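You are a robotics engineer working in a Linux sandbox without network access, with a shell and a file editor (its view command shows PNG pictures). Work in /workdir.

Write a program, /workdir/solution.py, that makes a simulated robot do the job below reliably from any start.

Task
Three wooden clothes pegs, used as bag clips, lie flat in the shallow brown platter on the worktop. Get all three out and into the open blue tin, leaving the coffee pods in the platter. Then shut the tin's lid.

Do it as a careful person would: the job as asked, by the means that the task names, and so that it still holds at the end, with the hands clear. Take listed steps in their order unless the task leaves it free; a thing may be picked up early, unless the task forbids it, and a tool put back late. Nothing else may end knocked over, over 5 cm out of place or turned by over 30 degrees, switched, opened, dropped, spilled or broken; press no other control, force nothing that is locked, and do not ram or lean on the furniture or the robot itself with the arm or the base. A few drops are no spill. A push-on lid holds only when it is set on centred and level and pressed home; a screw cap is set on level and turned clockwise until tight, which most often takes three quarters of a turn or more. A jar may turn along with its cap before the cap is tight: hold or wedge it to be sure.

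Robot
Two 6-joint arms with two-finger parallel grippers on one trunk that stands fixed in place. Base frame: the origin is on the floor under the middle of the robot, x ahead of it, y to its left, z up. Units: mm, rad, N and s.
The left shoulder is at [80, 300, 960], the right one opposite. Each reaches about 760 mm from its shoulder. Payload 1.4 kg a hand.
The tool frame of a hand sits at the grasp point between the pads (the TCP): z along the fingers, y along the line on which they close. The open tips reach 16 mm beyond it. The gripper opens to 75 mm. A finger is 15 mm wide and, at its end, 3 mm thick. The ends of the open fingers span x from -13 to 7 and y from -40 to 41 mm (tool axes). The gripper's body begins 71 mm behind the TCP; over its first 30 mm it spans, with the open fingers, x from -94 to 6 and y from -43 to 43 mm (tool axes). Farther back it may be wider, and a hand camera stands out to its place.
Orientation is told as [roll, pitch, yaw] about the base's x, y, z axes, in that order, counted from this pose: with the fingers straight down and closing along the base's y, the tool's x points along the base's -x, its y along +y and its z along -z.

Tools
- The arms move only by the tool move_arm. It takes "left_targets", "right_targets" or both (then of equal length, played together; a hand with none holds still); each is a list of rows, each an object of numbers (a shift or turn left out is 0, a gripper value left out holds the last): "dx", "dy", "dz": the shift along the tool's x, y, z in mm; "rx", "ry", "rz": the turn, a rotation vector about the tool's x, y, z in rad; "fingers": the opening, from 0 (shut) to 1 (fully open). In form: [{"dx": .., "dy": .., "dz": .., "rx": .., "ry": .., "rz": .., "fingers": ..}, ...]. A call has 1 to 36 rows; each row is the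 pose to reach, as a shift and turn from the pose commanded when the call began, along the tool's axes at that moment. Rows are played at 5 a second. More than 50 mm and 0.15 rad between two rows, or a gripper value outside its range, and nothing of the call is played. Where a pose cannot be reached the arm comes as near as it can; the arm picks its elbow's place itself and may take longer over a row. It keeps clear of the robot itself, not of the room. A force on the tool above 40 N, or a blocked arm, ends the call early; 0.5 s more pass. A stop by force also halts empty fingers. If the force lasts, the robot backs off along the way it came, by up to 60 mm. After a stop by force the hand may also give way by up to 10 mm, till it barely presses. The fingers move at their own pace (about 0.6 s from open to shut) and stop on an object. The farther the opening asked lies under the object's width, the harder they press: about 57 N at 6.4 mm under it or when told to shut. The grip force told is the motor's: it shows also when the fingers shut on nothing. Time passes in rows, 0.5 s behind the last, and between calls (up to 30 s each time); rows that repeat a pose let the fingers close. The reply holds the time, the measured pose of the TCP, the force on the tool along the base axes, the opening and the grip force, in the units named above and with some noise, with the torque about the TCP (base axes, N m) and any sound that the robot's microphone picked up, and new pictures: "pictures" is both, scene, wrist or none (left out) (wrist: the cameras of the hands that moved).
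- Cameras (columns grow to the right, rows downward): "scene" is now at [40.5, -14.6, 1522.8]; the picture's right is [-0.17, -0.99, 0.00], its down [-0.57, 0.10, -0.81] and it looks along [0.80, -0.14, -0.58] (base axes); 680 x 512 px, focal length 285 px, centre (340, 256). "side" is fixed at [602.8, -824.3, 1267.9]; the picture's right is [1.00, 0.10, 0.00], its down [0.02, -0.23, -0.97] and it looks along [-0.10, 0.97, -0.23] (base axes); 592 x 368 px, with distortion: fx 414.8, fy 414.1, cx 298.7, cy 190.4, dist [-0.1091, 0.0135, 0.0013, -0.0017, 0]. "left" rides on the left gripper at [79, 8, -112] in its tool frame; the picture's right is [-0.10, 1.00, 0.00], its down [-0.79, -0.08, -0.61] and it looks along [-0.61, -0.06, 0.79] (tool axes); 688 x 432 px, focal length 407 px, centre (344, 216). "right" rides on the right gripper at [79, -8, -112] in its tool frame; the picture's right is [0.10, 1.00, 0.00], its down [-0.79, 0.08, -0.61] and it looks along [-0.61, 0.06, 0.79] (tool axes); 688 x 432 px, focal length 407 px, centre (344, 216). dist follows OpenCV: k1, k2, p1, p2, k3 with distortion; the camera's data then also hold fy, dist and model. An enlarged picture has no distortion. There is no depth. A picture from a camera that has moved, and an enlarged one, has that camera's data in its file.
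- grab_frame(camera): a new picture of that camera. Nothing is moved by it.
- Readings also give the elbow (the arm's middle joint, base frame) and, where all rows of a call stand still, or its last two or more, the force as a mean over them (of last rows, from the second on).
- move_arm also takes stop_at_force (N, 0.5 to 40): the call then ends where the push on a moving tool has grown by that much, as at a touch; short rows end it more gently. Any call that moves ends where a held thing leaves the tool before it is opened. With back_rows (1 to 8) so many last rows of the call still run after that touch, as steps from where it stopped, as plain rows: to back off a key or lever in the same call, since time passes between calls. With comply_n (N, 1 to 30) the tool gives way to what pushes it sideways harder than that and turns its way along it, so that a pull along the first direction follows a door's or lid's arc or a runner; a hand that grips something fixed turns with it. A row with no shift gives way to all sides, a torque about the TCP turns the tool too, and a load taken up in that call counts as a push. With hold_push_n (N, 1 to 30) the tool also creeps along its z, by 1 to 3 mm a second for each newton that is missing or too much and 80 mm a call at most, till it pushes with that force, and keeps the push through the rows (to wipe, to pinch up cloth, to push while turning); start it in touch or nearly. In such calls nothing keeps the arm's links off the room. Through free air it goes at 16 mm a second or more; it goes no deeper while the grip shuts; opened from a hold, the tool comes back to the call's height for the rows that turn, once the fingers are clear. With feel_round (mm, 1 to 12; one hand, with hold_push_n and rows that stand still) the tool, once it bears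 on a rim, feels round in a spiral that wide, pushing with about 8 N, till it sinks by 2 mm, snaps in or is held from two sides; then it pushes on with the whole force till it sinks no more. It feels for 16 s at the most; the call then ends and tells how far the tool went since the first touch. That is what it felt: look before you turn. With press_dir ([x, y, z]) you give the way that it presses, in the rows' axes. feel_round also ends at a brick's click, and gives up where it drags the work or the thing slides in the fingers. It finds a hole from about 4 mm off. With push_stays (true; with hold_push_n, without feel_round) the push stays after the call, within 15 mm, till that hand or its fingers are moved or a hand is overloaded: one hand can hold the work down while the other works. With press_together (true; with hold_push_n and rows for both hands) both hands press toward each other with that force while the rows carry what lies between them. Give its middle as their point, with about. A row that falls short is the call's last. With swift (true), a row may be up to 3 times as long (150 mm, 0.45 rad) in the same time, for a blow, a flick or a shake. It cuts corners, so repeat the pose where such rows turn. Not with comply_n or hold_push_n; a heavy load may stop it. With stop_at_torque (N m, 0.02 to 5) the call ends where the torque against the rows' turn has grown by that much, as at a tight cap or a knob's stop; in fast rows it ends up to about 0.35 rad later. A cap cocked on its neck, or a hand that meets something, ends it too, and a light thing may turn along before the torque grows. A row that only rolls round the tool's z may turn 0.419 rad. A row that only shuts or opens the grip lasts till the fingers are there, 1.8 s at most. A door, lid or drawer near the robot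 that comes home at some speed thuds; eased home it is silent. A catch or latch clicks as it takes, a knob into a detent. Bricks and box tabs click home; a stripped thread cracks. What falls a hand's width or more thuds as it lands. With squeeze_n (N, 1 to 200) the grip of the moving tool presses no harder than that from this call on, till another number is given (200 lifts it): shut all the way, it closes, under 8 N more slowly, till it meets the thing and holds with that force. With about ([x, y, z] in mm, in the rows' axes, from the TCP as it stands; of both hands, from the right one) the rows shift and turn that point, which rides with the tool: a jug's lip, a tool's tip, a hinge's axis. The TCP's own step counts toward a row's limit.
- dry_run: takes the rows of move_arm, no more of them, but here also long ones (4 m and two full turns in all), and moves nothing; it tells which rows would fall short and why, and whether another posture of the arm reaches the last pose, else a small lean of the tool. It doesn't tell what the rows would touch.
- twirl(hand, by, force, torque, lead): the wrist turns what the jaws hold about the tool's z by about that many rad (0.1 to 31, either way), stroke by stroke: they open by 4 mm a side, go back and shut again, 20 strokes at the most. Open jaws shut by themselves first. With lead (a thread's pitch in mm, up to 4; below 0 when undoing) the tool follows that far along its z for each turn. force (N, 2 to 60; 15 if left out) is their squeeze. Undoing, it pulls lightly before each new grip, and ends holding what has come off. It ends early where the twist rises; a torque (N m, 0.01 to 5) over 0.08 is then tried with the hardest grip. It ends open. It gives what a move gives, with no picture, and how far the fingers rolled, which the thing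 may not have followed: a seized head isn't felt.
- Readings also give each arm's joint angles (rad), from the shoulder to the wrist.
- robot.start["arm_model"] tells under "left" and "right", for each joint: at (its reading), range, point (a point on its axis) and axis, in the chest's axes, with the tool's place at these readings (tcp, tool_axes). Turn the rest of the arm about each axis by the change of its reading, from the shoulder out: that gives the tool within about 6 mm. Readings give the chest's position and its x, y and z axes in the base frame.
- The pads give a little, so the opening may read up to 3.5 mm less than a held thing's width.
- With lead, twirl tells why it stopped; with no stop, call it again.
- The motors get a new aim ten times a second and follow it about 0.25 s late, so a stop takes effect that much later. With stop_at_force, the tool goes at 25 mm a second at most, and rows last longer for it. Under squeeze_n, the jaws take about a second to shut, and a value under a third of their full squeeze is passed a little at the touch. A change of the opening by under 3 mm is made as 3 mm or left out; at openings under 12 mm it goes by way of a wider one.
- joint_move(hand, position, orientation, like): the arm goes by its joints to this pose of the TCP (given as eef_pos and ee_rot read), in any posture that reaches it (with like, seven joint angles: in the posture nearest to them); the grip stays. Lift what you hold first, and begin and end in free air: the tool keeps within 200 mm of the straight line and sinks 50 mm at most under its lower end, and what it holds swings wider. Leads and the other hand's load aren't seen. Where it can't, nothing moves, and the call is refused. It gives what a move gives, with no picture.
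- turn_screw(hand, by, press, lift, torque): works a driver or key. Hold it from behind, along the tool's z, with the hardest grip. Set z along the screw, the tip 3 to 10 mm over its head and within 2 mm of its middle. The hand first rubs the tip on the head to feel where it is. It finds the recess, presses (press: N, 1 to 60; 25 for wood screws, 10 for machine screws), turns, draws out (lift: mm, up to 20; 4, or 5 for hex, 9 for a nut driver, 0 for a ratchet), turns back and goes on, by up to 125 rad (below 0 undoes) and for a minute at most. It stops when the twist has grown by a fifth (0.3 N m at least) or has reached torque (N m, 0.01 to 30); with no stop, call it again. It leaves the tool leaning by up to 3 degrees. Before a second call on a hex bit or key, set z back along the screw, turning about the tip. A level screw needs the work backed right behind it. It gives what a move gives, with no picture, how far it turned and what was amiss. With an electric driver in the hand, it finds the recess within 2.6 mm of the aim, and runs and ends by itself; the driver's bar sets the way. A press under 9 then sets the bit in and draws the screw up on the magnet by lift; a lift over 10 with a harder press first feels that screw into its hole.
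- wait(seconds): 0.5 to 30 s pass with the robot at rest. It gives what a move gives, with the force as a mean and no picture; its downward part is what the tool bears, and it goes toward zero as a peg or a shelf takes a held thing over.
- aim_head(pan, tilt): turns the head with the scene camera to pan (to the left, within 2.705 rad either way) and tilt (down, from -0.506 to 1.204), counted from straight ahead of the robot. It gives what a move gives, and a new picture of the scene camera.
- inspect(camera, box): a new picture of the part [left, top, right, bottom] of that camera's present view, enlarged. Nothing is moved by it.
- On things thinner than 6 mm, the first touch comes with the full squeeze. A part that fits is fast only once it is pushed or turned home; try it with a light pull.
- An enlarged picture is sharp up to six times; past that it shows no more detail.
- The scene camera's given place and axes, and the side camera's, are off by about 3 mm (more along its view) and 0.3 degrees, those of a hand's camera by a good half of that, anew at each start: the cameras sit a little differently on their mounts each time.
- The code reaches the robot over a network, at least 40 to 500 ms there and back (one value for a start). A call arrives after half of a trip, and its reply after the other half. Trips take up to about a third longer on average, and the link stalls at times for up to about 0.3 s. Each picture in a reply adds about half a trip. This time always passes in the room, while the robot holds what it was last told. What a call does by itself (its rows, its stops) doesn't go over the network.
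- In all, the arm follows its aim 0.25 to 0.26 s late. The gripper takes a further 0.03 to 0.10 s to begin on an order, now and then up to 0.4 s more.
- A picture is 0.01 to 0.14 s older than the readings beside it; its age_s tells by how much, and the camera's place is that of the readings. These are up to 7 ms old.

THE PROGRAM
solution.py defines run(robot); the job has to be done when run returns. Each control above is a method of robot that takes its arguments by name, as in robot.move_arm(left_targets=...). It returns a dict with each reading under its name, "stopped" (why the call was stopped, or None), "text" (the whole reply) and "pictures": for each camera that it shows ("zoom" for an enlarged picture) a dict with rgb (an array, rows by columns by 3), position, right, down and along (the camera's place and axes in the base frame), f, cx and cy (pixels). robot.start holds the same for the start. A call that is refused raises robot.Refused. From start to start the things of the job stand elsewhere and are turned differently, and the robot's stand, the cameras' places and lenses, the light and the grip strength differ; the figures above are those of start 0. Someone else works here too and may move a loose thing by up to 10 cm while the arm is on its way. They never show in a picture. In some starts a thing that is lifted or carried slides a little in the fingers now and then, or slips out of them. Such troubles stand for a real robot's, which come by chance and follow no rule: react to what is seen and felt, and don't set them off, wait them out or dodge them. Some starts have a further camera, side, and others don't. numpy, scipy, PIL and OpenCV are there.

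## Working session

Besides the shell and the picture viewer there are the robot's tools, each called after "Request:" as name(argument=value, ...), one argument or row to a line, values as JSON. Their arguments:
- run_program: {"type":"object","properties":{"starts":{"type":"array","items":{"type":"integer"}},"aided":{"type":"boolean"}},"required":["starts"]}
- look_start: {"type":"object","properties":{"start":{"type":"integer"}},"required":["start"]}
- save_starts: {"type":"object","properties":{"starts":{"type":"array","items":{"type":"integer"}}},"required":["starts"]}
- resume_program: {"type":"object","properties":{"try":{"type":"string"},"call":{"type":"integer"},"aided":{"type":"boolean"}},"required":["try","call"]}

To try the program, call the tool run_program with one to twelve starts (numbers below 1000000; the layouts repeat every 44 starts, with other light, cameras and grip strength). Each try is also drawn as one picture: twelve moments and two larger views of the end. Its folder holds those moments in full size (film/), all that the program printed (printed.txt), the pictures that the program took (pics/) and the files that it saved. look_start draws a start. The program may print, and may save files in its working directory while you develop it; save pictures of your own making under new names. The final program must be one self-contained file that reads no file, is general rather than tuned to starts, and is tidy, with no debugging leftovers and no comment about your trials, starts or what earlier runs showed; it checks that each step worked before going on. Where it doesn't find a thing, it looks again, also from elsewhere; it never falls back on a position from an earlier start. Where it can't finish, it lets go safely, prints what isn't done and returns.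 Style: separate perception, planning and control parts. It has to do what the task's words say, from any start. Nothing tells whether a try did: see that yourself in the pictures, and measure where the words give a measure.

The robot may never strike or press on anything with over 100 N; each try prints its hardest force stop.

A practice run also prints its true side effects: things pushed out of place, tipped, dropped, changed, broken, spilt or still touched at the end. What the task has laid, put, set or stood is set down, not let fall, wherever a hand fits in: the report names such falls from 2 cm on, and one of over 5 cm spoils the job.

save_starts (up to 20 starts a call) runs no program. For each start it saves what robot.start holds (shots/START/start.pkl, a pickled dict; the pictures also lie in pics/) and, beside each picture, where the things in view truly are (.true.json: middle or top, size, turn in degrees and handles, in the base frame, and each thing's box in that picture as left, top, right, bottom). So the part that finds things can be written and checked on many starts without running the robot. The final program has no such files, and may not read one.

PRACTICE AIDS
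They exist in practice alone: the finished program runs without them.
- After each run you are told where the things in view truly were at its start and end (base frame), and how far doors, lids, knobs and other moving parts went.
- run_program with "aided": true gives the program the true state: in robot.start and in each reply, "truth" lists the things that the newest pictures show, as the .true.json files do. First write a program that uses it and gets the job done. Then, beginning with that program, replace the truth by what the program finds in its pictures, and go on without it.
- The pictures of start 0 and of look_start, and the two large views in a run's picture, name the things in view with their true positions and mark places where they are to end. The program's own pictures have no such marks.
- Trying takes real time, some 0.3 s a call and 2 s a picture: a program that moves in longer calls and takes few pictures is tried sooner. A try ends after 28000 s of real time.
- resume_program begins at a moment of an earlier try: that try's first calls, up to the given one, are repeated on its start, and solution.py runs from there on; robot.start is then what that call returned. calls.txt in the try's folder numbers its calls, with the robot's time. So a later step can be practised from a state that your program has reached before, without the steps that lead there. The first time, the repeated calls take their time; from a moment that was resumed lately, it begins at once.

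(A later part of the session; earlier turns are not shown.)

```bash
cd /workdir && cat dev/e_job.py
```

```text
class Eyes:
    """Takes the pictures, and keeps what is known of the scene."""

    HEAD_POSES = [(0.0, 0.85), (-0.45, 0.75), (0.45, 0.75), (0.0, 0.6)]

    def __init__(self, robot, hands):
        self.robot, self.hands = robot, hands
        self.scene = None
        self.head_pose = 0
        self.white = {}
        self.wide = None
        self.views = []
        self.homes = {}             # where the platter and the tin belong
        self.handled = None         # which of them the robot has slid since the last survey

    def note_place(self, name, thing):
        """Where someone else has moved the tin or the platter, its home goes along."""
        home = self.homes.setdefault(name, thing.place)
        if self.scene is not None and name != self.handled:
            shift = shift_between(getattr(self.scene, name).place, thing.place)
            if np.linalg.norm(shift[:2]) > 25.0:
                self.homes[name] = home + shift
                log('  HOME', name, self.homes[name])

    def zoom(self, centre, reach):
        """An enlarged picture that shows at least `reach` mm round a point, with the arms masked."""
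        wide = self.wide
        half = reach * wide.focal / ((centre - wide.position) @ wide.axes[:, 2]) * np.array([4.0 / 3.0, 1.0])
        size = np.array(wide.open.shape[::-1])
        half = np.minimum(half, size / 2)
        middle = np.clip(wide.project(centre), half, size - half)
        box = [int(value) for value in (*(middle - half), *(middle + half))]
        view = View(self.robot.inspect(camera="scene", box=box)["pictures"]["zoom"], wide.white)
        for hand in self.hands:
            view.hide(arm_outlines(hand.arm, *hand.pose, hand.opening), 5)
        return view

    def survey(self):
        """Look with the head camera while the arms rest; turns the head till the tin and the platter are found."""
        for _ in self.HEAD_POSES:
            pan, tilt = self.HEAD_POSES[self.head_pose]
            self.wide = View(self.robot.aim_head(pan=pan, tilt=tilt)["pictures"]["scene"], self.white.get("scene"))
            if self.read_scene():
                return
            self.head_pose = (self.head_pose + 1) % len(self.HEAD_POSES)
        raise Setback("the tin or the platter is not to be seen")

    def read_scene(self):
        wide, before = self.wide, self.scene
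        tins = (find_tin(self.zoom(np.append(xy, Tin.RIM - 20.0), 165.0), before and before.tin) for xy in blue_places(wide)[:2])
        tin = next(filter(None, tins), None)
        if tin is None:
            return False
        wide.hide(tin.outlines(), 1)
        near = platter_place(wide)
        close = self.zoom(np.append(near, Platter.FLOOR), 160.0)
        close.hide(tin.outlines(), 4)
        platter = find_platter(close, near)
        worktop = platter and (before.worktop if before else find_worktop(wide, platter))
        if worktop is None:
            return False
        wide.white = close.white = self.white["scene"] = worktop_colour(wide, worktop)
        self.note_place("platter", platter)
        self.note_place("tin", tin)
        self.handled = None
        known = shifted(before, "platter", platter.place - before.platter.place) if before else Scene(worktop, platter, tin)
        self.scene, self.views = updated(replace(known, tin=tin), close, in_platter=True), [close]
        return True

    def search_worktop(self):
        """Look for pegs that lie outside the platter."""
        view = self.zoom(np.append((self.scene.tin.xy + self.scene.platter.xy) / 2, WORKTOP_Z), 250.0)
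        view.hide(self.scene.tin.outlines(), 3)
        self.scene = updated(self.scene, view, in_platter=False)
        self.views.append(view)

    def tin_has_moved(self):
        """Look for the tin with the head camera while an arm is out, and note its new place if it has one."""
        tin = moved_tin(self.zoom(np.append(self.scene.tin.xy, Tin.RIM - 20.0), 200.0), self.scene.tin)
        if DBG['moved'][0] > 150: log('  moved?', tin and (tin.xy - self.scene.tin.xy, round(np.degrees(wrap(tin.yaw - self.scene.tin.yaw))), round(np.degrees(tin.lid))), DBG['moved'])
        if tin is not None:
            self.note_place("tin", tin)
            self.scene = replace(self.scene, tin=tin)
        return tin is not None

    def hand_view(self, hand, held=None):
        view = View(self.robot.grab_frame(camera=hand.name)["pictures"][hand.name], self.white.get(hand.name))
        view.hide(hand_outlines(*hand.reading(), hand.opening), 3)
        if held is not None:
            view.hide([carried(held.outline(), *hand.reading())], 15)
        return view

    def learn_colours(self):
        for hand in self.hands:
            if hand.name not in self.white:
                self.white[hand.name] = worktop_colour(self.hand_view(hand), self.scene.worktop)

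    def sight(self, hand, name, held=None):
        """Find the hand's true pose from its picture of the tin or platter; the corrected view, or None if they disagree."""
        view, scene = self.hand_view(hand, held), self.scene
        tcp, axes = hand.reading()
        if name == "platter":
            view.open &= blue_evidence(view, 1).layer <= 0.0
        tip = tcp + axes @ TIP
        error = sight_hand(tip, tin_score(view, scene.tin) if name == "tin" else platter_score(view, scene), hand.arm.sightings)
        view.correct(tip, error)
        if name == "tin":
            agrees = blue_evidence(view, 1).agreement(scene.tin.outlines()[:2]) > 0.5
        else:
            agrees = rim_contrast(view, lightness(view), scene.platter.outline(), 6.0) > 0.3
        log('  sight', name, np.round(error[:3]), np.degrees(error[3:]), round(blue_evidence(view, 1).agreement(scene.tin.outlines()[:2]) if name == "tin" else rim_contrast(view, lightness(view), scene.platter.outline(), 6.0), 2), DBG['sight'])
        if not agrees:
            return None
        hand.arm.note_sighting(error)
        return view


class Job:
    """Peg after peg into the tin, then the lid; after every step and setback it draws back and looks again."""

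    STEPS = 28
    TRIES = 4
    PEG_SQUEEZE = 25.0
    WALL_SQUEEZE = 30.0

    def __init__(self, robot):
        self.hands = [Hand(robot, name) for name in ("left", "right")]
        self.arms = [hand.arm for hand in self.hands]
        self.eyes = Eyes(robot, self.hands)
        self.stowed = 0
        self.tries = Counter()
        self.latched = False
        self.failures = []

    @property
    def scene(self):
        return self.eyes.scene

    @property
    def missing(self):
        return PEG_COUNT - self.stowed - len(self.scene.pegs)

    def hand_of(self, arm):
        return self.hands[self.arms.index(arm)]

    def travel(self, hand, goal, opening, held=None):
        """Go through free air to a stance, keeping an eye on the tin while near it."""
        hand.relax()
        widest = max(opening, hand.opening)
        path = plan_transit(hand.arm, self.scene, hand.stance, goal, widest, held)
        if not path.sound: log('  unsound transit', round(path.cost))
        for leg, near in legs_past_tin(hand.arm, self.scene.tin, path.stances, outer_points(widest, held)):
            hand.reach(leg, opening=None if held else opening)
            if near and self.eyes.tin_has_moved():
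                raise Setback("the tin has been moved")

    def approach(self, hand, name, work, opening, held=None):
        """Go to a stance at the tin or platter, by way of one where the hand's camera finds the hand's true pose."""
        thing = getattr(self.scene, name)
        targets = thing.rim_corners() if name == "tin" else np.array([work[:3], np.append(thing.xy, Platter.FLOOR)])
        sighting = plan_sighting(hand.arm, self.scene, targets, work, held)
        log('  viewpoint', sighting.sound, round(sighting.cost), sighting.stances[0] - work)
        self.travel(hand, sighting.stances[0] if sighting.sound else work, opening, held)
        if self.eyes.sight(hand, name, held) is None:
            raise Setback(f"the {name} is not where it was")

    def rest(self, hand):
        stance = rest_stance(hand.arm)
        if np.linalg.norm(hand.stance[:3] - stance[:3]) > 45.0 and self.scene is not None:
            self.travel(hand, stance, hand.opening)
        if hand.adrift:
            hand.anchor(stance)

    def draw_back(self):
        """From the starting pose straight away from the worktop, and up to the resting stance."""
        for hand in self.hands:
            back = hand.stance
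            back[0] = hand.arm.base[0] + 215.0
            hand.follow([back, rest_stance(hand.arm)], opening=GRASP_OPENING)

    def look(self):
        """Survey the scene; while a peg is missing, search the worktop and look behind the tin with a hand's camera."""
        for hand in self.hands:
            self.rest(hand)
        self.eyes.survey()
        self.eyes.learn_colours()
        if self.missing > 0:
            self.look_behind(in_platter=True)
        if self.missing > 0 or not self.scene.pegs:     # a peg may have bounced out of the tin
            self.eyes.search_worktop()
        if self.missing > 0:
            self.look_behind(in_platter=False)
        self.stowed = max(0, self.stowed + min(self.missing, 0))

    def look_behind(self, in_platter):
        middle = blind_spot(self.scene, self.eyes.views, in_platter)
        if middle is None:
            return
        arm, lookout = best_arm(self.arms, plan_lookout, self.scene, middle)
        log('lookout', arm.hand, middle, lookout.sound, round(lookout.cost), lookout.stances[0])
        if lookout.sound:
            hand = self.hand_of(arm)
            self.travel(hand, lookout.stances[0], GRASP_OPENING)
            view = self.eyes.sight(hand, "platter")
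            if view is not None:
                view.hide(self.scene.tin.outlines(), 4)
                self.eyes.scene = updated(self.scene, view, in_platter)
            self.rest(hand)

    def pick(self, hand, peg, grasp):
        """Take a peg and lift it; gives the grasp as it was made."""
        self.travel(hand, grasp.stances[0], GRASP_OPENING)
        view = self.eyes.sight(hand, "platter")
        seen = view and confirm_peg(view, self.scene.platter, peg)
        others = self.scene.without(peg)
        self.eyes.scene = others if seen is None else replace(others, pegs=others.pegs + [seen])
        if seen is None:
            raise Setback("the peg is not where it was")
        grasp = plan_grasp(hand.arm, self.scene, seen, grasp.choice[0], grasp.choice)
        log('  refit', seen.centre - peg.centre, round(np.degrees(seen.yaw - peg.yaw)), grasp.sound, round(grasp.cost), grasp.choice)
        high, low = grasp.stances
        poised = low + (high - low) * 0.25
        try:
            hand.track([high, poised], step=12.0)
            hand.settle(np.append(low[:2], poised[2]))
            touched = hand.touch_down(low[2])
            log('  touch', touched, hand.stance[:3] - low[:3])
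            hand.grip(0.0, self.PEG_SQUEEZE)
            log('  grip', hand.opening)
            if not hand.holds_peg:
                hand.grip(GRASP_OPENING)
        finally:
            hand.withdraw([high], step=15.0)
        self.eyes.scene = others
        if not hand.holds_peg:
            raise Setback("the fingers did not get the peg")
        return grasp

    def deliver(self, hand, held, release):
        """Carry the peg over the tin and into it, following the tin if it is moved."""
        for attempt in range(self.TRIES):
            release = plan_release(hand.arm, self.scene, held, None if attempt else release.choice)
            if not release.sound or not hand.holds_peg:
                break
            try:
                self.approach(hand, "tin", release.stances[0], RELEASE_OPENING, held)
                release = plan_release(hand.arm, self.scene, held, release.choice)
                log('  release', release.sound, round(release.cost), 'drop', round(release.drop))
                if release.sound:
                    self.travel(hand, release.stances[0], RELEASE_OPENING, held)
                    self.stow(hand, release)
                    return
            except Setback as setback:
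                print("Setback:", setback)
        raise Setback("the peg did not get into the tin")

    def stow(self, hand, release):
        """Lower the peg into the tin and let it go."""
        above, half_way, deep = release.stances
        try:
            hand.track([half_way, deep])
            log('  deep', hand.stance[:3] - deep[:3], hand.opening)
            if self.eyes.tin_has_moved() and self.scene.tin.plan_distance(carried(release.held.outline(), *hand.pose)).max() > 0.0:
                raise Setback("the tin has been moved")
            if not hand.holds_peg:
                raise Setback("the peg has slipped from the fingers")
            for _ in range(self.TRIES):
                hand.grip(RELEASE_OPENING)
                log('  opened', hand.opening)
                hand.grip(0.0, self.PEG_SQUEEZE)        # shows that the peg is gone; open fingers could jam in the tin's mouth
                if hand.is_empty:
                    self.stowed += 1
                    return
                log('  ! still held', hand.opening)
                hand.withdraw([hand.stance + 0.25 * (half_way - deep)])
            raise Setback("the peg does not leave the fingers")
        finally:
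            hand.withdraw([half_way, above] if hand.stance[2] < half_way[2] else [above], step=10.0)

    def put_back(self, hand, grasp):
        """Lay a peg down where it was taken from."""
        high, low = grasp.stances
        self.travel(hand, high, GRASP_OPENING, grasp.held)
        self.eyes.sight(hand, "platter", grasp.held)
        try:
            hand.track([low + (high - low) * 0.25], step=12.0)
            hand.touch_down(low[2])
            hand.grip(GRASP_OPENING)
        finally:
            hand.withdraw([high], step=15.0)

    def move_peg(self, transfer):
        hand = self.hand_of(transfer.arm)
        log('peg', hand.name, transfer.peg.centre, round(transfer.grasp.choice[0]), round(transfer.grasp.cost), round(transfer.release.cost), round(transfer.release.drop))
        if not hand.arm.sightings:      # the tin's outline gives a surer first sighting than the glossy platter
            self.approach(hand, "tin", transfer.release.stances[0], RELEASE_OPENING)
        self.failures.append(transfer)
        grasp = self.pick(hand, transfer.peg, transfer.grasp)
        self.failures.pop()
        try:
            self.deliver(hand, grasp.held, transfer.release)
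        finally:
            if hand.holds_peg:
                self.put_back(hand, grasp)

    def slide(self, name, shift):
        """Pinch the tin or platter by an edge and slide it along the worktop."""
        arm, plan = best_arm(self.arms, plan_slide, self.scene, name, shift)
        log('slide', name, shift, arm.hand, plan.sound, round(plan.cost), plan.choice)
        if not plan.sound:
            raise Setback(f"the {name} cannot be reached")
        hand, (approach, hold, half_way, arrival, retreat) = self.hand_of(arm), plan.stances
        self.approach(hand, name, approach, WALL_OPENING)
        self.travel(hand, approach, WALL_OPENING)
        try:
            hand.track([hold], step=7.0)
            hand.settle(hold, tolerance=3.0, rounds=2)
            self.eyes.handled = name
            log('  at edge', hand.stance[:3] - hold[:3])
            hand.pinch_gently(self.WALL_SQUEEZE)
            log('  pinch', hand.opening, hand.stance[:3] - hold[:3])
            if name == "platter" and hand.is_empty:
                raise Setback("the fingers did not get the platter's rim")
            hand.nudge(6.0 * UP)        # takes some weight off, so that it doesn't tip
            hand.track([half_way, arrival], step=12.0, gains=(0.6, 0.6, 0.12))
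            log('  slid', hand.stance[:3] - arrival[:3])
        finally:
            if self.eyes.handled:
                gone, way = (hand.stance - hold) * STANCE_SCALE, (arrival - hold) * STANCE_SCALE
                self.eyes.scene = shifted(self.scene, name, shift * (gone @ way) / (way @ way))
                hand.release_gently(WALL_OPENING)
            hand.withdraw([hand.stance + retreat - arrival], step=10.0)

    def shut_lid(self):
        """Swing the lid down with shut fingertips and press it till its catch clicks."""
        arm, plan = best_arm(self.arms, plan_shutting, self.scene)
        hand = self.hand_of(arm)
        log('shut', hand.name, plan.sound, round(plan.cost))
        hand.grip(0.0, 15.0)
        self.approach(hand, "tin", plan.stances[-1], 0.0)
        plan = plan_shutting(arm, self.scene, plan.choice)
        self.travel(hand, plan.stances[0], 0.0)
        (*arc, _, low), hand.sounds = plan.stances, ""
        poised = np.array([*low[:2], *arc[-1][2:]])
        self.tries["lid"] += 1
        try:
            hand.reach([*arc, poised], step=6.0)
            hand.settle(poised, axes=(1.0, 1.0, 0.0))
            touched = hand.touch_down(low[2] + 4.0, doubt=16.0)
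            log('  touch', touched, hand.stance[:3] - low[:3])
            if not touched and "click" not in hand.sounds:
                raise Setback("the fingertips did not come down on the lid")
            DBG['press'] = []
            self.latched = hand.press_till_click(hand.stance)
            log('  pressed', self.latched, hand.stance[:3] - low[:3], 'wrist', np.round(low[3:], 2).tolist(), arm.press_levers(*arm.pose(low)).round(), len(DBG['press']), np.round(DBG['press'][-1:]))
        finally:
            self.eyes.scene = replace(self.scene, tin=replace(self.scene.tin, lid=0.0))
            hand.withdraw([raised(hand.stance, 35.0)], step=12.0)

    def step(self):
        """Look, and do the next thing that is needed; tells whether there was any."""
        self.look()
        scene = self.scene
        log('scene', scene.tin.xy, round(np.degrees(scene.tin.yaw)), round(np.degrees(scene.tin.lid)), scene.platter.xy, [np.round(p.centre[:2]).tolist() for p in scene.pegs], len(scene.pods), 'stowed', self.stowed)
        if scene.pegs and scene.tin.lid > 1.0:
            transfer = choose_transfer(self.arms, scene, self.failures)
            slides = make_room(self.arms, scene) if transfer is None else []
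            if transfer is not None:
                self.move_peg(transfer)
                return True
            if slides:
                self.slide(*slides[0])
                return True
        for name, home in self.eyes.homes.items():
            shift = way_home(scene, name, home)
            if shift is not None and self.tries[name] < self.TRIES:
                self.tries[name] += 1
                self.slide(name, shift)
                return True
        self.latched = self.latched and scene.tin.lid < 0.2
        if scene.pegs or self.latched or self.tries["lid"] >= self.TRIES:
            return False
        self.shut_lid()
        return True

    def left_undone(self):
        if self.scene is None:
            return ["the tin and the platter were not found"]
        items = [f"the {name} is not back in its place" for name, home in self.eyes.homes.items()
                 if extent(shift_between(getattr(self.scene, name).place, home)) > 45.0]
        if self.scene.pegs:
            items.append(f"{len(self.scene.pegs)} peg(s) still lie outside the tin")
        if self.missing > 0:
            items.append(f"{self.missing} peg(s) could not be found")
        if not self.latched:
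            items.append("the lid is not shut")
        return items

    def run(self):
        self.draw_back()
        for _ in range(self.STEPS):
            try:
                if not self.step():
                    break
            except Setback as setback:
                print("Setback:", setback)
        for hand in self.hands * 2:
            try:
                self.rest(hand)
            except Setback as setback:
                print("Setback:", setback)
        undone = self.left_undone()
        print("Not done: " + "; ".join(undone) if undone else "The pegs are in the tin and its lid is shut.")
```

```bash
cd /workdir && cat dev/d_hand.py
```

```text
# =============================================================================
# Control
# =============================================================================

class Setback(Exception):
    """A step did not work out; the job looks again and tries anew."""


class Hand:
    """Moves one arm along stances, and keeps track of the pose it has been told."""

    ROW_KEYS = ("dx", "dy", "dz", "rx", "ry", "rz")

    def __init__(self, robot, name):
        self.robot, self.name = robot, name
        self.arm = ArmModel(robot.start, name)
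        self.reply = robot.start
        self.told = self.reading()
        self.trim = np.zeros(3)     # added to the aim against the soft joints' lag
        self.adrift = False         # a call was cut short, so `told` is only an estimate
        self.sounds = ""

    def reading(self):
        return read_pose(self.reply, self.name)

    @property
    def pose(self):
        return self.arm.as_true(*self.reading())

    @property
    def stance(self):
        return self.arm.stance(*self.pose)

    @property
    def aimed(self):
        """The stance that the hand has been told, less the trim."""
        tcp, axes = self.told
        return self.arm.stance(*self.arm.as_true(tcp - self.trim, axes))

    @property
    def opening(self):
        return self.reply[self.name + "_grip_width"]

    @property
    def holds_peg(self):
        return 6.0 < self.opening < 16.0

    @property
    def is_empty(self):
        return self.opening < 2.5

    @property
    def force(self):
        return np.array(self.reply[self.name + "_force"], float)

    def as_told(self, stances):
        return list(zip(*self.arm.as_read(*self.arm.pose(stances))))

    def call(self, rows, **options):
        """Play rows; tells whether they all ran."""
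        try:
            self.reply = self.robot.move_arm(**{self.name + "_targets": rows}, **options)
        except self.robot.Refused as refusal:
            raise Setback(f"a move was refused: {refusal}") from None
        self.sounds += " ".join(line for line in self.reply["text"].splitlines() if line.startswith("heard"))
        return not self.reply["stopped"] and "out of reach" not in self.reply["text"]

    def play(self, poses, dwell=0, opening=None, **options):
        """Go through poses as the motors read them, one a row; tells whether it got to the end."""
        poses = poses + poses[-1:] * dwell
        for first in range(0, len(poses), 36):
            chunk, (tcp, axes) = poses[first:first + 36], self.told
            rows = [dict(zip(self.ROW_KEYS, map(float, (*((p - tcp) @ axes), *Rotation.from_matrix(axes.T @ a).as_rotvec()))))
                    for p, a in chunk]
            if opening is not None:
                for row in rows:
                    row["fingers"] = opening / FULL_OPENING
            if not self.call(rows, **options):
                self.told, self.trim, self.adrift = self.reading(), np.zeros(3), True
                return False
            self.told = chunk[-1]
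        return True

    def follow(self, stances, step=25.0, **options):
        """Go through stances in rows of about `step` mm; tells whether it got to the end."""
        rows = spaced(self.arm, np.vstack([self.aimed, stances]), step)
        return self.play([(tcp + self.trim, axes) for tcp, axes in self.as_told(rows)], **options)

    def reach(self, stances, step=25.0, **options):
        if not self.follow(stances, step, **options):
            raise Setback("the arm did not get there: " + (self.reply["stopped"] or "out of reach"))

    def track(self, stances, step=8.0, gains=(0.7, 0.7, 0.5)):
        """Go through stances in short legs, trimming the aim after each by what the fingertips are off."""
        DBG['errs'] = errs = []
        for stance in spaced(self.arm, np.vstack([self.aimed, stances]), step):
            self.trim = self.trim + gains * (self.aimed[:3] - self.stance[:3])
            if np.linalg.norm(self.trim) > 60.0:
                raise Setback("the hand is held up")
            self.reach([stance], 1.2 * step)
            DBG['errs'].append(np.round(self.stance[:3] - stance[:3]).astype(int).tolist())
        log('   tracked', len(errs), np.abs(errs).max(0), np.abs(errs[len(errs) // 2:]).max(0), np.round(self.trim))

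    def withdraw(self, stances, step=8.0):
        """Leave a tight place from where the hand truly is, going on after an interruption."""
        self.trim = self.told[0] - self.reading()[0]
        for stance in stances:
            try:
                self.track([stance], step)
            except Setback:
                self.relax()
                self.follow([stance], step)

    def anchor(self, stance):
        """In free air, tell a stance outright, so that the told pose is known again."""
        (tcp, axes), = self.as_told(stance[None])
        try:
            self.reply = self.robot.joint_move(hand=self.name, position=tcp.tolist(), like=list(self.reply[self.name + "_joint angles"]),
                                               orientation=Rotation.from_matrix(axes @ TOOL_DOWN).as_euler("xyz").tolist())
        except self.robot.Refused:
            return      # the estimate serves till the next chance
        self.told, self.adrift = (tcp, axes), False

    def nudge(self, shift, step=5.0, **options):
        """Shift the aim without turning the hand."""
        tcp, axes = self.told
        count = max(1, int(np.ceil(np.linalg.norm(shift) / step)))
        self.trim = self.trim + shift
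        return self.play([(tcp + np.asarray(shift) * (k + 1) / count, axes) for k in range(count)], **options)

    def settle(self, tip, tolerance=1.5, axes=(1.0, 1.0, 1.0), rounds=3):
        """Trim the aim till the fingertips are at a place, along the chosen base axes."""
        for _ in range(rounds):
            error = (tip[:3] - self.stance[:3]) * axes
            if np.linalg.norm(error) < tolerance:
                return
            self.nudge(np.clip(error, -8.0, 8.0), dwell=1)

    def relax(self):
        """Have the next move take the trim out of the aim."""
        self.trim = np.zeros(3)

    def grip(self, opening, squeeze=200.0):
        self.call([{"fingers": opening / FULL_OPENING}] * 3, squeeze_n=squeeze)

    def pinch_gently(self, squeeze):
        """Shut on a wall without a jolt."""
        self.call([{"fingers": width / FULL_OPENING} for width in np.arange(self.opening, 13.0, -3.5) for _ in range(2)])
        self.call([{"fingers": 0.0}] * 8, squeeze_n=5.0)
        self.grip(0.0, squeeze)

    def release_gently(self, opening):
        self.grip(0.0, 3.0)
        self.call([{"fingers": width / FULL_OPENING} for width in np.arange(self.opening + 3.5, opening + 3.5, 3.5) for _ in range(3)])

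    def touch_down(self, height, doubt=12.0):
        """Sink till the fingertips stop following, about at a height; tells whether they met something."""
        stalled = 0
        for _ in range(16):
            before = self.stance[2]
            stride = float(np.clip(before - height - 4.0, 4.0, 12.0))
            if before < height - doubt or not self.nudge(-stride * UP, step=4.0, dwell=1):
                return False
            stalled = stalled + 1 if before - self.stance[2] < 1.0 else 0
            if stalled >= (1 if self.stance[2] < height + 5.0 else 2) and self.stance[2] < height + doubt or stalled > 4:
                return self.stance[2] < height + doubt
        return False

    def press_till_click(self, spot):
        """Press down ever harder while holding the fingertips over a spot; tells whether a catch clicked.

        The soft joints give way forward under the load, so the aim is drawn back step by step.
        """
        target = np.append(spot[:3], self.stance[3:])
        aims = [self.arm.stance(*self.arm.as_true(*self.told))]
        start = self.stance
        while "click" not in self.sounds and aims[0][2] - aims[-1][2] < 190.0 and self.force[2] < 32.0:
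            drift = np.clip(target - self.stance, -5.0, 5.0) * (1, 1, 0, 1, 1, 0)
            aims.append(aims[-1] + drift - (0.0, 0.0, 7.0, 0.0, 0.0, 0.0))
            if not self.play(self.as_told(blend(np.array(aims[-2:]), 2)[1:]), dwell=1):
                return "click" in self.sounds
            DBG.setdefault('press', []).append((aims[0][2] - aims[-1][2], *self.force, *(self.stance - start)[:3], *np.degrees((self.stance - aims[-1])[3:5])))
            if np.linalg.norm((self.stance - start)[:2]) > 16.0 or start[2] - self.stance[2] > 25.0:
                break
        self.play(self.as_told(np.array(aims[::-1])))
        return "click" in self.sounds
```

```bash
cd /workdir && cat dev/a_model.py
```

```text
"""Put the three clothes pegs from the platter into the blue tin and shut its lid.

Parts: geometry (shapes and kinematics), perception (pictures to poses),
planning (poses to paths) and control (paths to motion, and the job itself).
Lengths are in mm and angles in rad, in the robot's base frame.
"""
from collections import Counter
from dataclasses import dataclass, field, replace
from itertools import accumulate, takewhile

import cv2
import numpy as np
from scipy import ndimage, optimize
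from scipy.spatial.transform import Rotation

# =============================================================================
# Geometry
# =============================================================================

UP = np.array([0.0, 0.0, 1.0])
TOOL_DOWN = np.diag([-1.0, 1.0, -1.0])   # tool axes when the fingers point straight down
TIP = np.array([-1.0, 0.0, 16.0])        # middle of the fingertips, tool frame
FULL_OPENING = 75.0
WORKTOP_Z = 880.0
PEG_COUNT = 3


def wrap(angle):
    return (angle + np.pi) % (2 * np.pi) - np.pi


def heading(angle):
    """Level unit vector(s) at an angle from the x axis."""
    return np.stack([np.cos(angle), np.sin(angle), np.zeros_like(angle)], -1)


def turn(axis, angle):
    """Rotation matrices about the x (0), y (1) or z (2) axis."""
    angle = np.asarray(angle, float)
    i, j = (axis + 1) % 3, (axis + 2) % 3
    matrix = np.zeros(angle.shape + (3, 3))
    matrix[..., axis, axis] = 1.0
    matrix[..., i, i] = matrix[..., j, j] = np.cos(angle)
    matrix[..., j, i] = np.sin(angle)
    matrix[..., i, j] = -np.sin(angle)
    return matrix


def hinge(value):
    return np.maximum(value, 0.0)


def corner_distance(*gaps):
    """Signed distance to a convex corner, from the signed distances to its faces."""
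    return np.sqrt(sum(hinge(gap) ** 2 for gap in gaps)) + np.minimum(np.maximum.reduce(gaps), 0.0)


def box_distance(points, centre, axes, half):
    gaps = np.abs((points - centre) @ axes) - half
    return corner_distance(gaps[..., 0], gaps[..., 1], gaps[..., 2])


def rounded_box(half, rounding, low, high):
    """Points round the top and the foot of an upright box or cylinder."""
    angles = (np.arange(24) + 0.5) * np.pi / 12
    ring = np.sign(heading(angles)) * np.append(np.subtract(half, rounding), 0.0) + rounding * heading(angles)
    return np.vstack([ring + UP * low, ring + UP * high])


def minimise(residuals, start, probe, rounds=25):
    """Levenberg-Marquardt; residuals maps a batch of parameter rows to rows of residuals."""
    x = np.array(start, float)
    probe = np.broadcast_to(np.asarray(probe, float), x.shape)
    eye = np.eye(len(x))
    damping, cost = 1e-4, np.inf
    for _ in range(rounds):
        rows = residuals(np.vstack([x, x + eye * probe]))
        slopes = rows[1:] - rows[0]
        cost = rows[0] @ rows[0]
        dampings = damping * np.array([0.1, 1.0, 10.0, 100.0, 1e3, 1e4])
        steps = [np.linalg.solve(slopes @ slopes.T + d * eye, -slopes @ rows[0]) for d in dampings]
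        trials = x + np.array(steps) * probe
        costs = (residuals(trials) ** 2).sum(1)
        best = np.argmin(costs)
        if costs[best] >= cost:
            break
        gain = cost - costs[best]
        x, cost, damping = trials[best], costs[best], max(dampings[best], 1e-8)
        if gain < 1e-3 * cost:
            break
    return x, cost


def shift_between(first, second):
    """The slide from one place on the worktop to another; places and slides are (x, y, turn)."""
    return np.append(second[:2] - first[:2], wrap(second[2] - first[2]))


def extent(shift):
    """How large a slide is; a turn of 30 degrees counts as 45 mm."""
    return max(np.linalg.norm(shift[:2]), 86.0 * abs(shift[2]))


@dataclass(frozen=True)
class Peg:
    centre: np.ndarray
    axes: np.ndarray            # columns: toward the head, across, up

    HALF = np.array([36.0, 6.5, 5.0])
    JAW = np.array([(36.0, 0.5, 5.0), (36.0, 6.0, 5.0), (-36.0, 6.0, 5.0), (-36.0, 4.6, 5.0), (-4.0, 0.5, 5.0)])

    @property
    def yaw(self):
        return np.arctan2(self.axes[1, 0], self.axes[0, 0])

    def distance(self, points):
        return box_distance(points, self.centre, self.axes, self.HALF)

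    def outline(self):
        """Points along the four long edges."""
        grid = [(a, b, c) for a in np.linspace(-1, 1, 5) for b in (-1, 1) for c in (-1, 1)]
        return self.centre + (np.array(grid) * self.HALF) @ self.axes.T

    def faces(self):
        """Corners of the two wooden halves' top faces."""
        return [self.centre + (self.JAW * (1.0, side, 1.0)) @ self.axes.T for side in (-1.0, 1.0)]


@dataclass(frozen=True)
class Pod:
    xy: np.ndarray

    RADIUS = 20.0
    TOP = WORKTOP_Z + 29.0

    def outline(self):
        return np.append(self.xy, self.TOP) + self.RADIUS * heading(np.arange(24) * np.pi / 12)

    def distance(self, points):
        return corner_distance(np.linalg.norm(points[..., :2] - self.xy, axis=-1) - self.RADIUS,
                               points[..., 2] - self.TOP)


@dataclass(frozen=True)
class Platter:
    xy: np.ndarray

    RADIUS = 145.0
    FLAT_RADIUS = 97.0
    FLOOR = WORKTOP_Z + 6.0
    RIM = WORKTOP_Z + 38.0
    SLOPE = np.arctan2(RIM - FLOOR, RADIUS - FLAT_RADIUS)

    @property
    def place(self):
        return np.append(self.xy, 0.0)

    def outline(self):
        """Points along the rim, inside its bright bevel."""
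        return np.append(self.xy, self.RIM - 2.5) + (self.RADIUS - 2.0) * heading(np.arange(120) * np.pi / 60)

    def radius_of(self, points):
        return np.linalg.norm(points[..., :2] - self.xy, axis=-1)

    def surface(self, points):
        """Height of whatever a thing lies on there: the platter's inside or the worktop."""
        radius = self.radius_of(points)
        inside = self.FLOOR + hinge(radius - self.FLAT_RADIUS) * np.tan(self.SLOPE)
        return np.where(radius < self.RADIUS, inside, WORKTOP_Z)

    def wall_distance(self, points):
        """Distance to the sloping wall, a thin cone."""
        out, up = self.radius_of(points) - self.RADIUS, points[..., 2] - self.RIM
        along = out * np.cos(self.SLOPE) + up * np.sin(self.SLOPE)
        across = up * np.cos(self.SLOPE) - out * np.sin(self.SLOPE)
        return corner_distance(along, np.abs(across + 2.5) - 2.5)

    def lying_peg(self, xy, yaw):
        """A peg at rest there, with each end on whatever lies under it."""
        ends = np.append(xy, 0.0) + heading(yaw) * np.array([[-0.9], [0.9]]) * Peg.HALF[0]
        low, high = self.surface(ends)
        slope = np.arctan2(high - low, 1.8 * Peg.HALF[0])
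        return Peg(np.append(xy, (low + high) / 2 + Peg.HALF[2]), turn(2, yaw) @ turn(1, -slope))


@dataclass(frozen=True)
class Tin:
    xy: np.ndarray
    yaw: float                  # from the tin's middle toward its hinge
    lid: float                  # 0 is shut

    HALF = np.array([42.5, 47.5])
    ROUNDING = 7.0
    WALL = 2.0
    FLOOR = WORKTOP_Z + 3.0
    RIM = WORKTOP_Z + 115.0
    LID_OPEN = np.radians(105.0)
    LID_MIDDLE = np.array([46.5, 0.0, 4.0])     # lid frame: from the hinge, along it, outward
    LID_HALF = np.array([44.0, 48.5, 3.0])
    TAB_MIDDLE = np.array([97.0, 0.0, 4.0])
    TAB_HALF = np.array([8.0, 18.0, 2.0])
    BODY_POINTS = rounded_box(HALF, ROUNDING, WORKTOP_Z, RIM)
    LID_POINTS = LID_MIDDLE + rounded_box(LID_HALF[:2], 2.0, -LID_HALF[2], LID_HALF[2])
    TAB_POINTS = TAB_MIDDLE + rounded_box(TAB_HALF[:2], 1.0, -TAB_HALF[2], TAB_HALF[2])

    @property
    def place(self):
        return np.append(self.xy, self.yaw)

    @property
    def pivot(self):
        return np.append(self.xy, self.RIM + 1.0) + 45.0 * heading(self.yaw)

    def lid_axes(self, angle=None):
        return turn(2, self.yaw + np.pi) @ turn(1, -(self.lid if angle is None else angle))

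    def outlines(self):
        """Points round the body, the lid and the lid's metal tab."""
        pivot, axes = self.pivot, self.lid_axes()
        return [np.append(self.xy, 0.0) + self.BODY_POINTS @ turn(2, self.yaw).T,
                pivot + self.LID_POINTS @ axes.T, pivot + self.TAB_POINTS @ axes.T]

    def rim_corners(self):
        corners = np.array([(x, y, 0.0) for x in (-1, 1) for y in (-1, 1)]) * np.append(self.HALF, 0.0)
        return np.append(self.xy, self.RIM) + corners @ turn(2, self.yaw).T

    def plan_distance(self, points):
        """Signed level distance to the outside of the walls."""
        gaps = np.abs((points[..., :2] - self.xy) @ turn(2, self.yaw)[:2, :2]) - self.HALF + self.ROUNDING
        return corner_distance(gaps[..., 0], gaps[..., 1]) - self.ROUNDING

    def solid_distance(self, points):
        return corner_distance(self.plan_distance(points), points[..., 2] - self.RIM)

    def well_distance(self, points):
        """Room round points that have to stay inside the walls or above them."""
        return corner_distance(-self.plan_distance(points) - self.WALL, points[..., 2] - self.RIM)

    def lid_distance(self, points, angle=None):
        local = (points - self.pivot) @ self.lid_axes(angle)
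        return np.minimum(box_distance(local, self.LID_MIDDLE, np.eye(3), self.LID_HALF),
                          box_distance(local, self.TAB_MIDDLE, np.eye(3), self.TAB_HALF))


@dataclass(frozen=True)
class Worktop:
    inward: np.ndarray          # level unit vector from the front edge toward the wall
    edge: float                 # where the front edge lies along it

    FREE_STRIP = 265.0          # appliances stand behind a strip this deep
    FREE_SPAN = 290.0           # and farther than this to either side of the platter

    @property
    def along(self):
        return np.array([-self.inward[1], self.inward[0]])

    def depth(self, points):
        return points[..., :2] @ self.inward - self.edge


@dataclass(frozen=True)
class Scene:
    worktop: Worktop
    platter: Platter
    tin: Tin
    pegs: list = field(default_factory=list)
    pods: list = field(default_factory=list)

    def without(self, peg):
        return replace(self, pegs=[other for other in self.pegs if other is not peg])

    def ground_distance(self, points):
        in_platter = self.platter.radius_of(points) < Platter.FLAT_RADIUS + 8.0
        level = np.where(in_platter, Platter.FLOOR, WORKTOP_Z)
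        return corner_distance(points[..., 2] - level, -self.worktop.depth(points))

    def appliance_distance(self, points):
        return corner_distance(Worktop.FREE_STRIP - self.worktop.depth(points),
                               Platter.RADIUS + 15.0 - self.platter.radius_of(points))

    def small_things_distance(self, points):
        distance = np.full(points.shape[:-1], 100.0)
        low = points[..., 2] < Pod.TOP + 35.0
        if low.any() and (self.pegs or self.pods):
            distance[low] = np.minimum.reduce([thing.distance(points[low]) for thing in self.pegs + self.pods])
        return distance


def tool_pose(grip):
    """TCP and tool axes for rows of (fingertip x, y, z, azimuth, tilt, lean).

    The fingers are tilted from straight down toward the azimuth, about the line on which
    they close; lean raises that line from level.
    """
    grip = np.asarray(grip, float)
    axes = turn(2, grip[..., 3]) @ turn(0, grip[..., 5]) @ turn(1, -grip[..., 4]) @ TOOL_DOWN
    return grip[..., :3] - axes @ TIP, axes


def finger_points(opening):
    """Points on the outside of the two wedge-shaped fingers, tool frame."""
    slope = [(16, -8), (8, -15), (0, -22), (-8, -29), (-16, -36), (-24, -43), (-32, -51),
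             (-40, -59), (-48, -70), (-54, -82), (-61, -101), (-71, -102), (-80, -102)]
    points = []
    for z, back in slope:
        outer = opening / 2 + 3.0 + 21.0 * min(1.0, (16.0 - z) / 68.0)
        for x in np.linspace(7.0, back, 2 + int((7.0 - back) / 45.0)):
            points += [(x, outer, z), (x, -outer, z)]
        if z > -60 and opening < 20.0:
            points += [(7.0, 0.0, z), (back, 0.0, z)]
    return np.array(points)


def carried(points, tcp, axes):
    """Tool-frame points in the base frame, for one pose or a batch of them."""
    return tcp[..., None, :] + points @ np.swapaxes(axes, -1, -2)


def wrist_angles(axes, swivel):
    """Pitch from straight down, sideways swing and roll of a tool, in the arm's plane."""
    local = turn(2, -swivel) @ axes
    pitch = np.arctan2(local[..., 0, 2], -local[..., 2, 2])
    cos, sin = np.cos(pitch), np.sin(pitch)
    roll = np.arctan2(local[..., 0, 1] * cos + local[..., 2, 1] * sin,
                      -local[..., 0, 0] * cos - local[..., 2, 0] * sin)
    return pitch, np.arcsin(np.clip(local[..., 1, 2], -1.0, 1.0)), roll


def read_pose(reply, hand):
    """TCP and tool axes as the motors read them."""
    axes = Rotation.from_euler("xyz", reply[hand + "_ee_rot"]).as_matrix() @ TOOL_DOWN
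    return np.array(reply[hand + "_eef_pos"], float), axes


class ArmModel:
    """Closed-form kinematics of one arm, and balls that cover its hand, wrist and forearm.

    A stance is a row (fingertip x, y, z, pitch, swing, roll) that tells where the hand truly is.
    shift and twist hold how far the true hand was last seen from where the motors read it.
    """

    def __init__(self, start, hand):
        model = start["arm_model"][hand]
        chest, chest_axes = np.array(start["chest position"]), np.array(start["chest axes"])
        points = chest + np.array(model["point"]) @ chest_axes
        roll_axis = np.array(model["axis"][6]) @ chest_axes
        tcp = chest + np.array(model["tcp"]) @ chest_axes
        wrist = points[6] + roll_axis * ((points[5] - points[6]) @ roll_axis)
        upper, fore = points[3] - points[1], points[4] - points[3]
        self.hand = hand
        self.side = 1.0 if hand == "left" else -1.0
        self.shift, self.twist, self.sightings = np.zeros(3), np.eye(3), []
        self.base = np.append(points[0][:2], points[1][2])
        self.offset = np.linalg.norm(points[1] - self.base)
        self.upper, self.fore = np.linalg.norm(upper), np.linalg.norm(fore)
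        self.link = np.linalg.norm(wrist - points[4])
        self.wrist = np.array(model["tool_axes"]) @ chest_axes @ (wrist - tcp)
        self.crank = model["at"][3] - np.arccos(upper @ fore / self.upper / self.fore)
        ranges = np.array(model["range"])[[1, 3, 4, 5, 6]]
        ranges[3] -= ranges[3].mean()
        self.low, self.high = ranges.T
        plate = [(x, y, -91, 11) for x in (-83, -57, -31, -5) for y in (-32, -11, 11, 32)
                 if x in (-83, -5) or abs(y) > 20]
        motor = [(-44, 0, -120, 30), (-44, 0, -143, 32), (-87, 0, -112, 20), (*self.wrist, 46)]
        camera = [(x, self.side * x / 10, -122, 8) for x in (-4, 14, 32, 50, 66)] + [(86, self.side * 9, -122, 20)]
        self.balls = np.array(plate + motor + camera, float)
        self.parts = np.cumsum([len(plate) + len(motor), len(camera), 1])     # where the camera, the wrist's motor and the forearm begin
        self.radii = np.append(self.balls[:, 3], [42.0, 44.0, 40.0, 40.0, 40.0, 40.0])
        picture, (tcp, axes) = start["pictures"][hand], read_pose(start, hand)
        self.eye = (np.array(picture["position"]) - tcp) @ axes
        self.eye_axes = axes.T @ np.array([picture[name] for name in ("right", "down", "along")]).T
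        self.eye_field = np.array([picture["cx"], picture["cy"]]) / picture["f"]

    def note_sighting(self, error):
        self.shift, self.twist = error[:3], Rotation.from_rotvec(error[3:]).as_matrix()
        self.sightings.append(error)

    def bearing(self, point):
        return np.arctan2(point[..., 1] - self.base[1], point[..., 0] - self.base[0])

    def pose(self, stance):
        stance = np.asarray(stance, float)
        axes = (turn(2, self.bearing(stance)) @ turn(1, -stance[..., 3]) @ turn(0, stance[..., 4])
                @ TOOL_DOWN @ turn(2, stance[..., 5]))
        return stance[..., :3] - axes @ TIP, axes

    def stance(self, tcp, axes):
        tip = tcp + axes @ TIP
        return np.concatenate([tip, np.stack(wrist_angles(axes, self.bearing(tip)), -1)], -1)

    def as_read(self, tcp, axes):
        read = self.twist.T @ axes
        return tcp + (axes - read) @ TIP - self.shift, read

    def as_true(self, tcp, axes):
        true = self.twist @ axes
        return tcp + (axes - true) @ TIP + self.shift, true

    def in_picture(self, tcp, axes, points):
        """Where points lie in the hand's picture, from -1 to 1 across and down, for a batch of poses."""
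        local = ((points - tcp[:, None]) @ axes - self.eye) @ self.eye_axes
        return local[..., :2] / np.maximum(local[..., 2:], 30.0) / self.eye_field

    def press_levers(self, tcp, axes):
        """The lever arms by which a push from below on the fingertips bends the wrist's three joints."""
        wrist = tcp + axes @ self.wrist
        out, pitch = heading(self.bearing(wrist)), wrist_angles(axes, self.bearing(wrist))[0][..., None]
        moment = np.cross(tcp + axes @ TIP - wrist, UP)
        joints = np.stack([np.cross(out, UP), out * np.cos(pitch) + UP * np.sin(pitch), axes[..., 2]], -2)
        return np.abs((joints @ moment[..., None])[..., 0] + self.link * np.sin(pitch) * (1.0, 0.0, 0.0))

    def posture(self, tcp, axes):
        """Room to the joints' ends and to full stretch (about mm at the hand), and the balls' middles."""
        read_tcp, read_axes = self.as_read(tcp, axes)
        wrist = read_tcp + read_axes @ self.wrist
        swivel = self.bearing(wrist)
        pitch, swing, roll = wrist_angles(read_axes, swivel)
        out = np.linalg.norm((wrist - self.base)[..., :2], axis=-1) - self.offset - self.link * np.sin(pitch)
        up = wrist[..., 2] - self.base[2] + self.link * np.cos(pitch)
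        span = np.hypot(out, up)
        bend = np.arccos(np.clip((span ** 2 - self.upper ** 2 - self.fore ** 2) / (2 * self.upper * self.fore), -1, 1))
        shoulder = np.arctan2(out, up) - np.arctan2(self.fore * np.sin(bend), self.upper + self.fore * np.cos(bend))
        elbow = bend + self.crank
        joints = np.stack([shoulder, elbow, np.pi - pitch - shoulder - elbow, swing, roll], -1)
        room = np.concatenate([np.minimum(joints - self.low, self.high - joints) * 150.0,
                               (self.upper + self.fore - span)[..., None]], -1)
        share = np.linspace(0.0, 0.8, 5)
        level = out[..., None] + (self.upper * np.sin(shoulder) - out)[..., None] * share
        height = up[..., None] + (self.upper * np.cos(shoulder) - up)[..., None] * share
        forearm = self.base + heading(swivel)[..., None, :] * (self.offset + level)[..., None] + UP * height[..., None]
        motor = tcp + axes @ self.wrist + 66.0 * (heading(swivel) * np.cos(pitch)[..., None] + UP * np.sin(pitch)[..., None])
        return room, np.concatenate([carried(self.balls[:, :3], tcp, axes), motor[..., None, :], forearm], -2)
```

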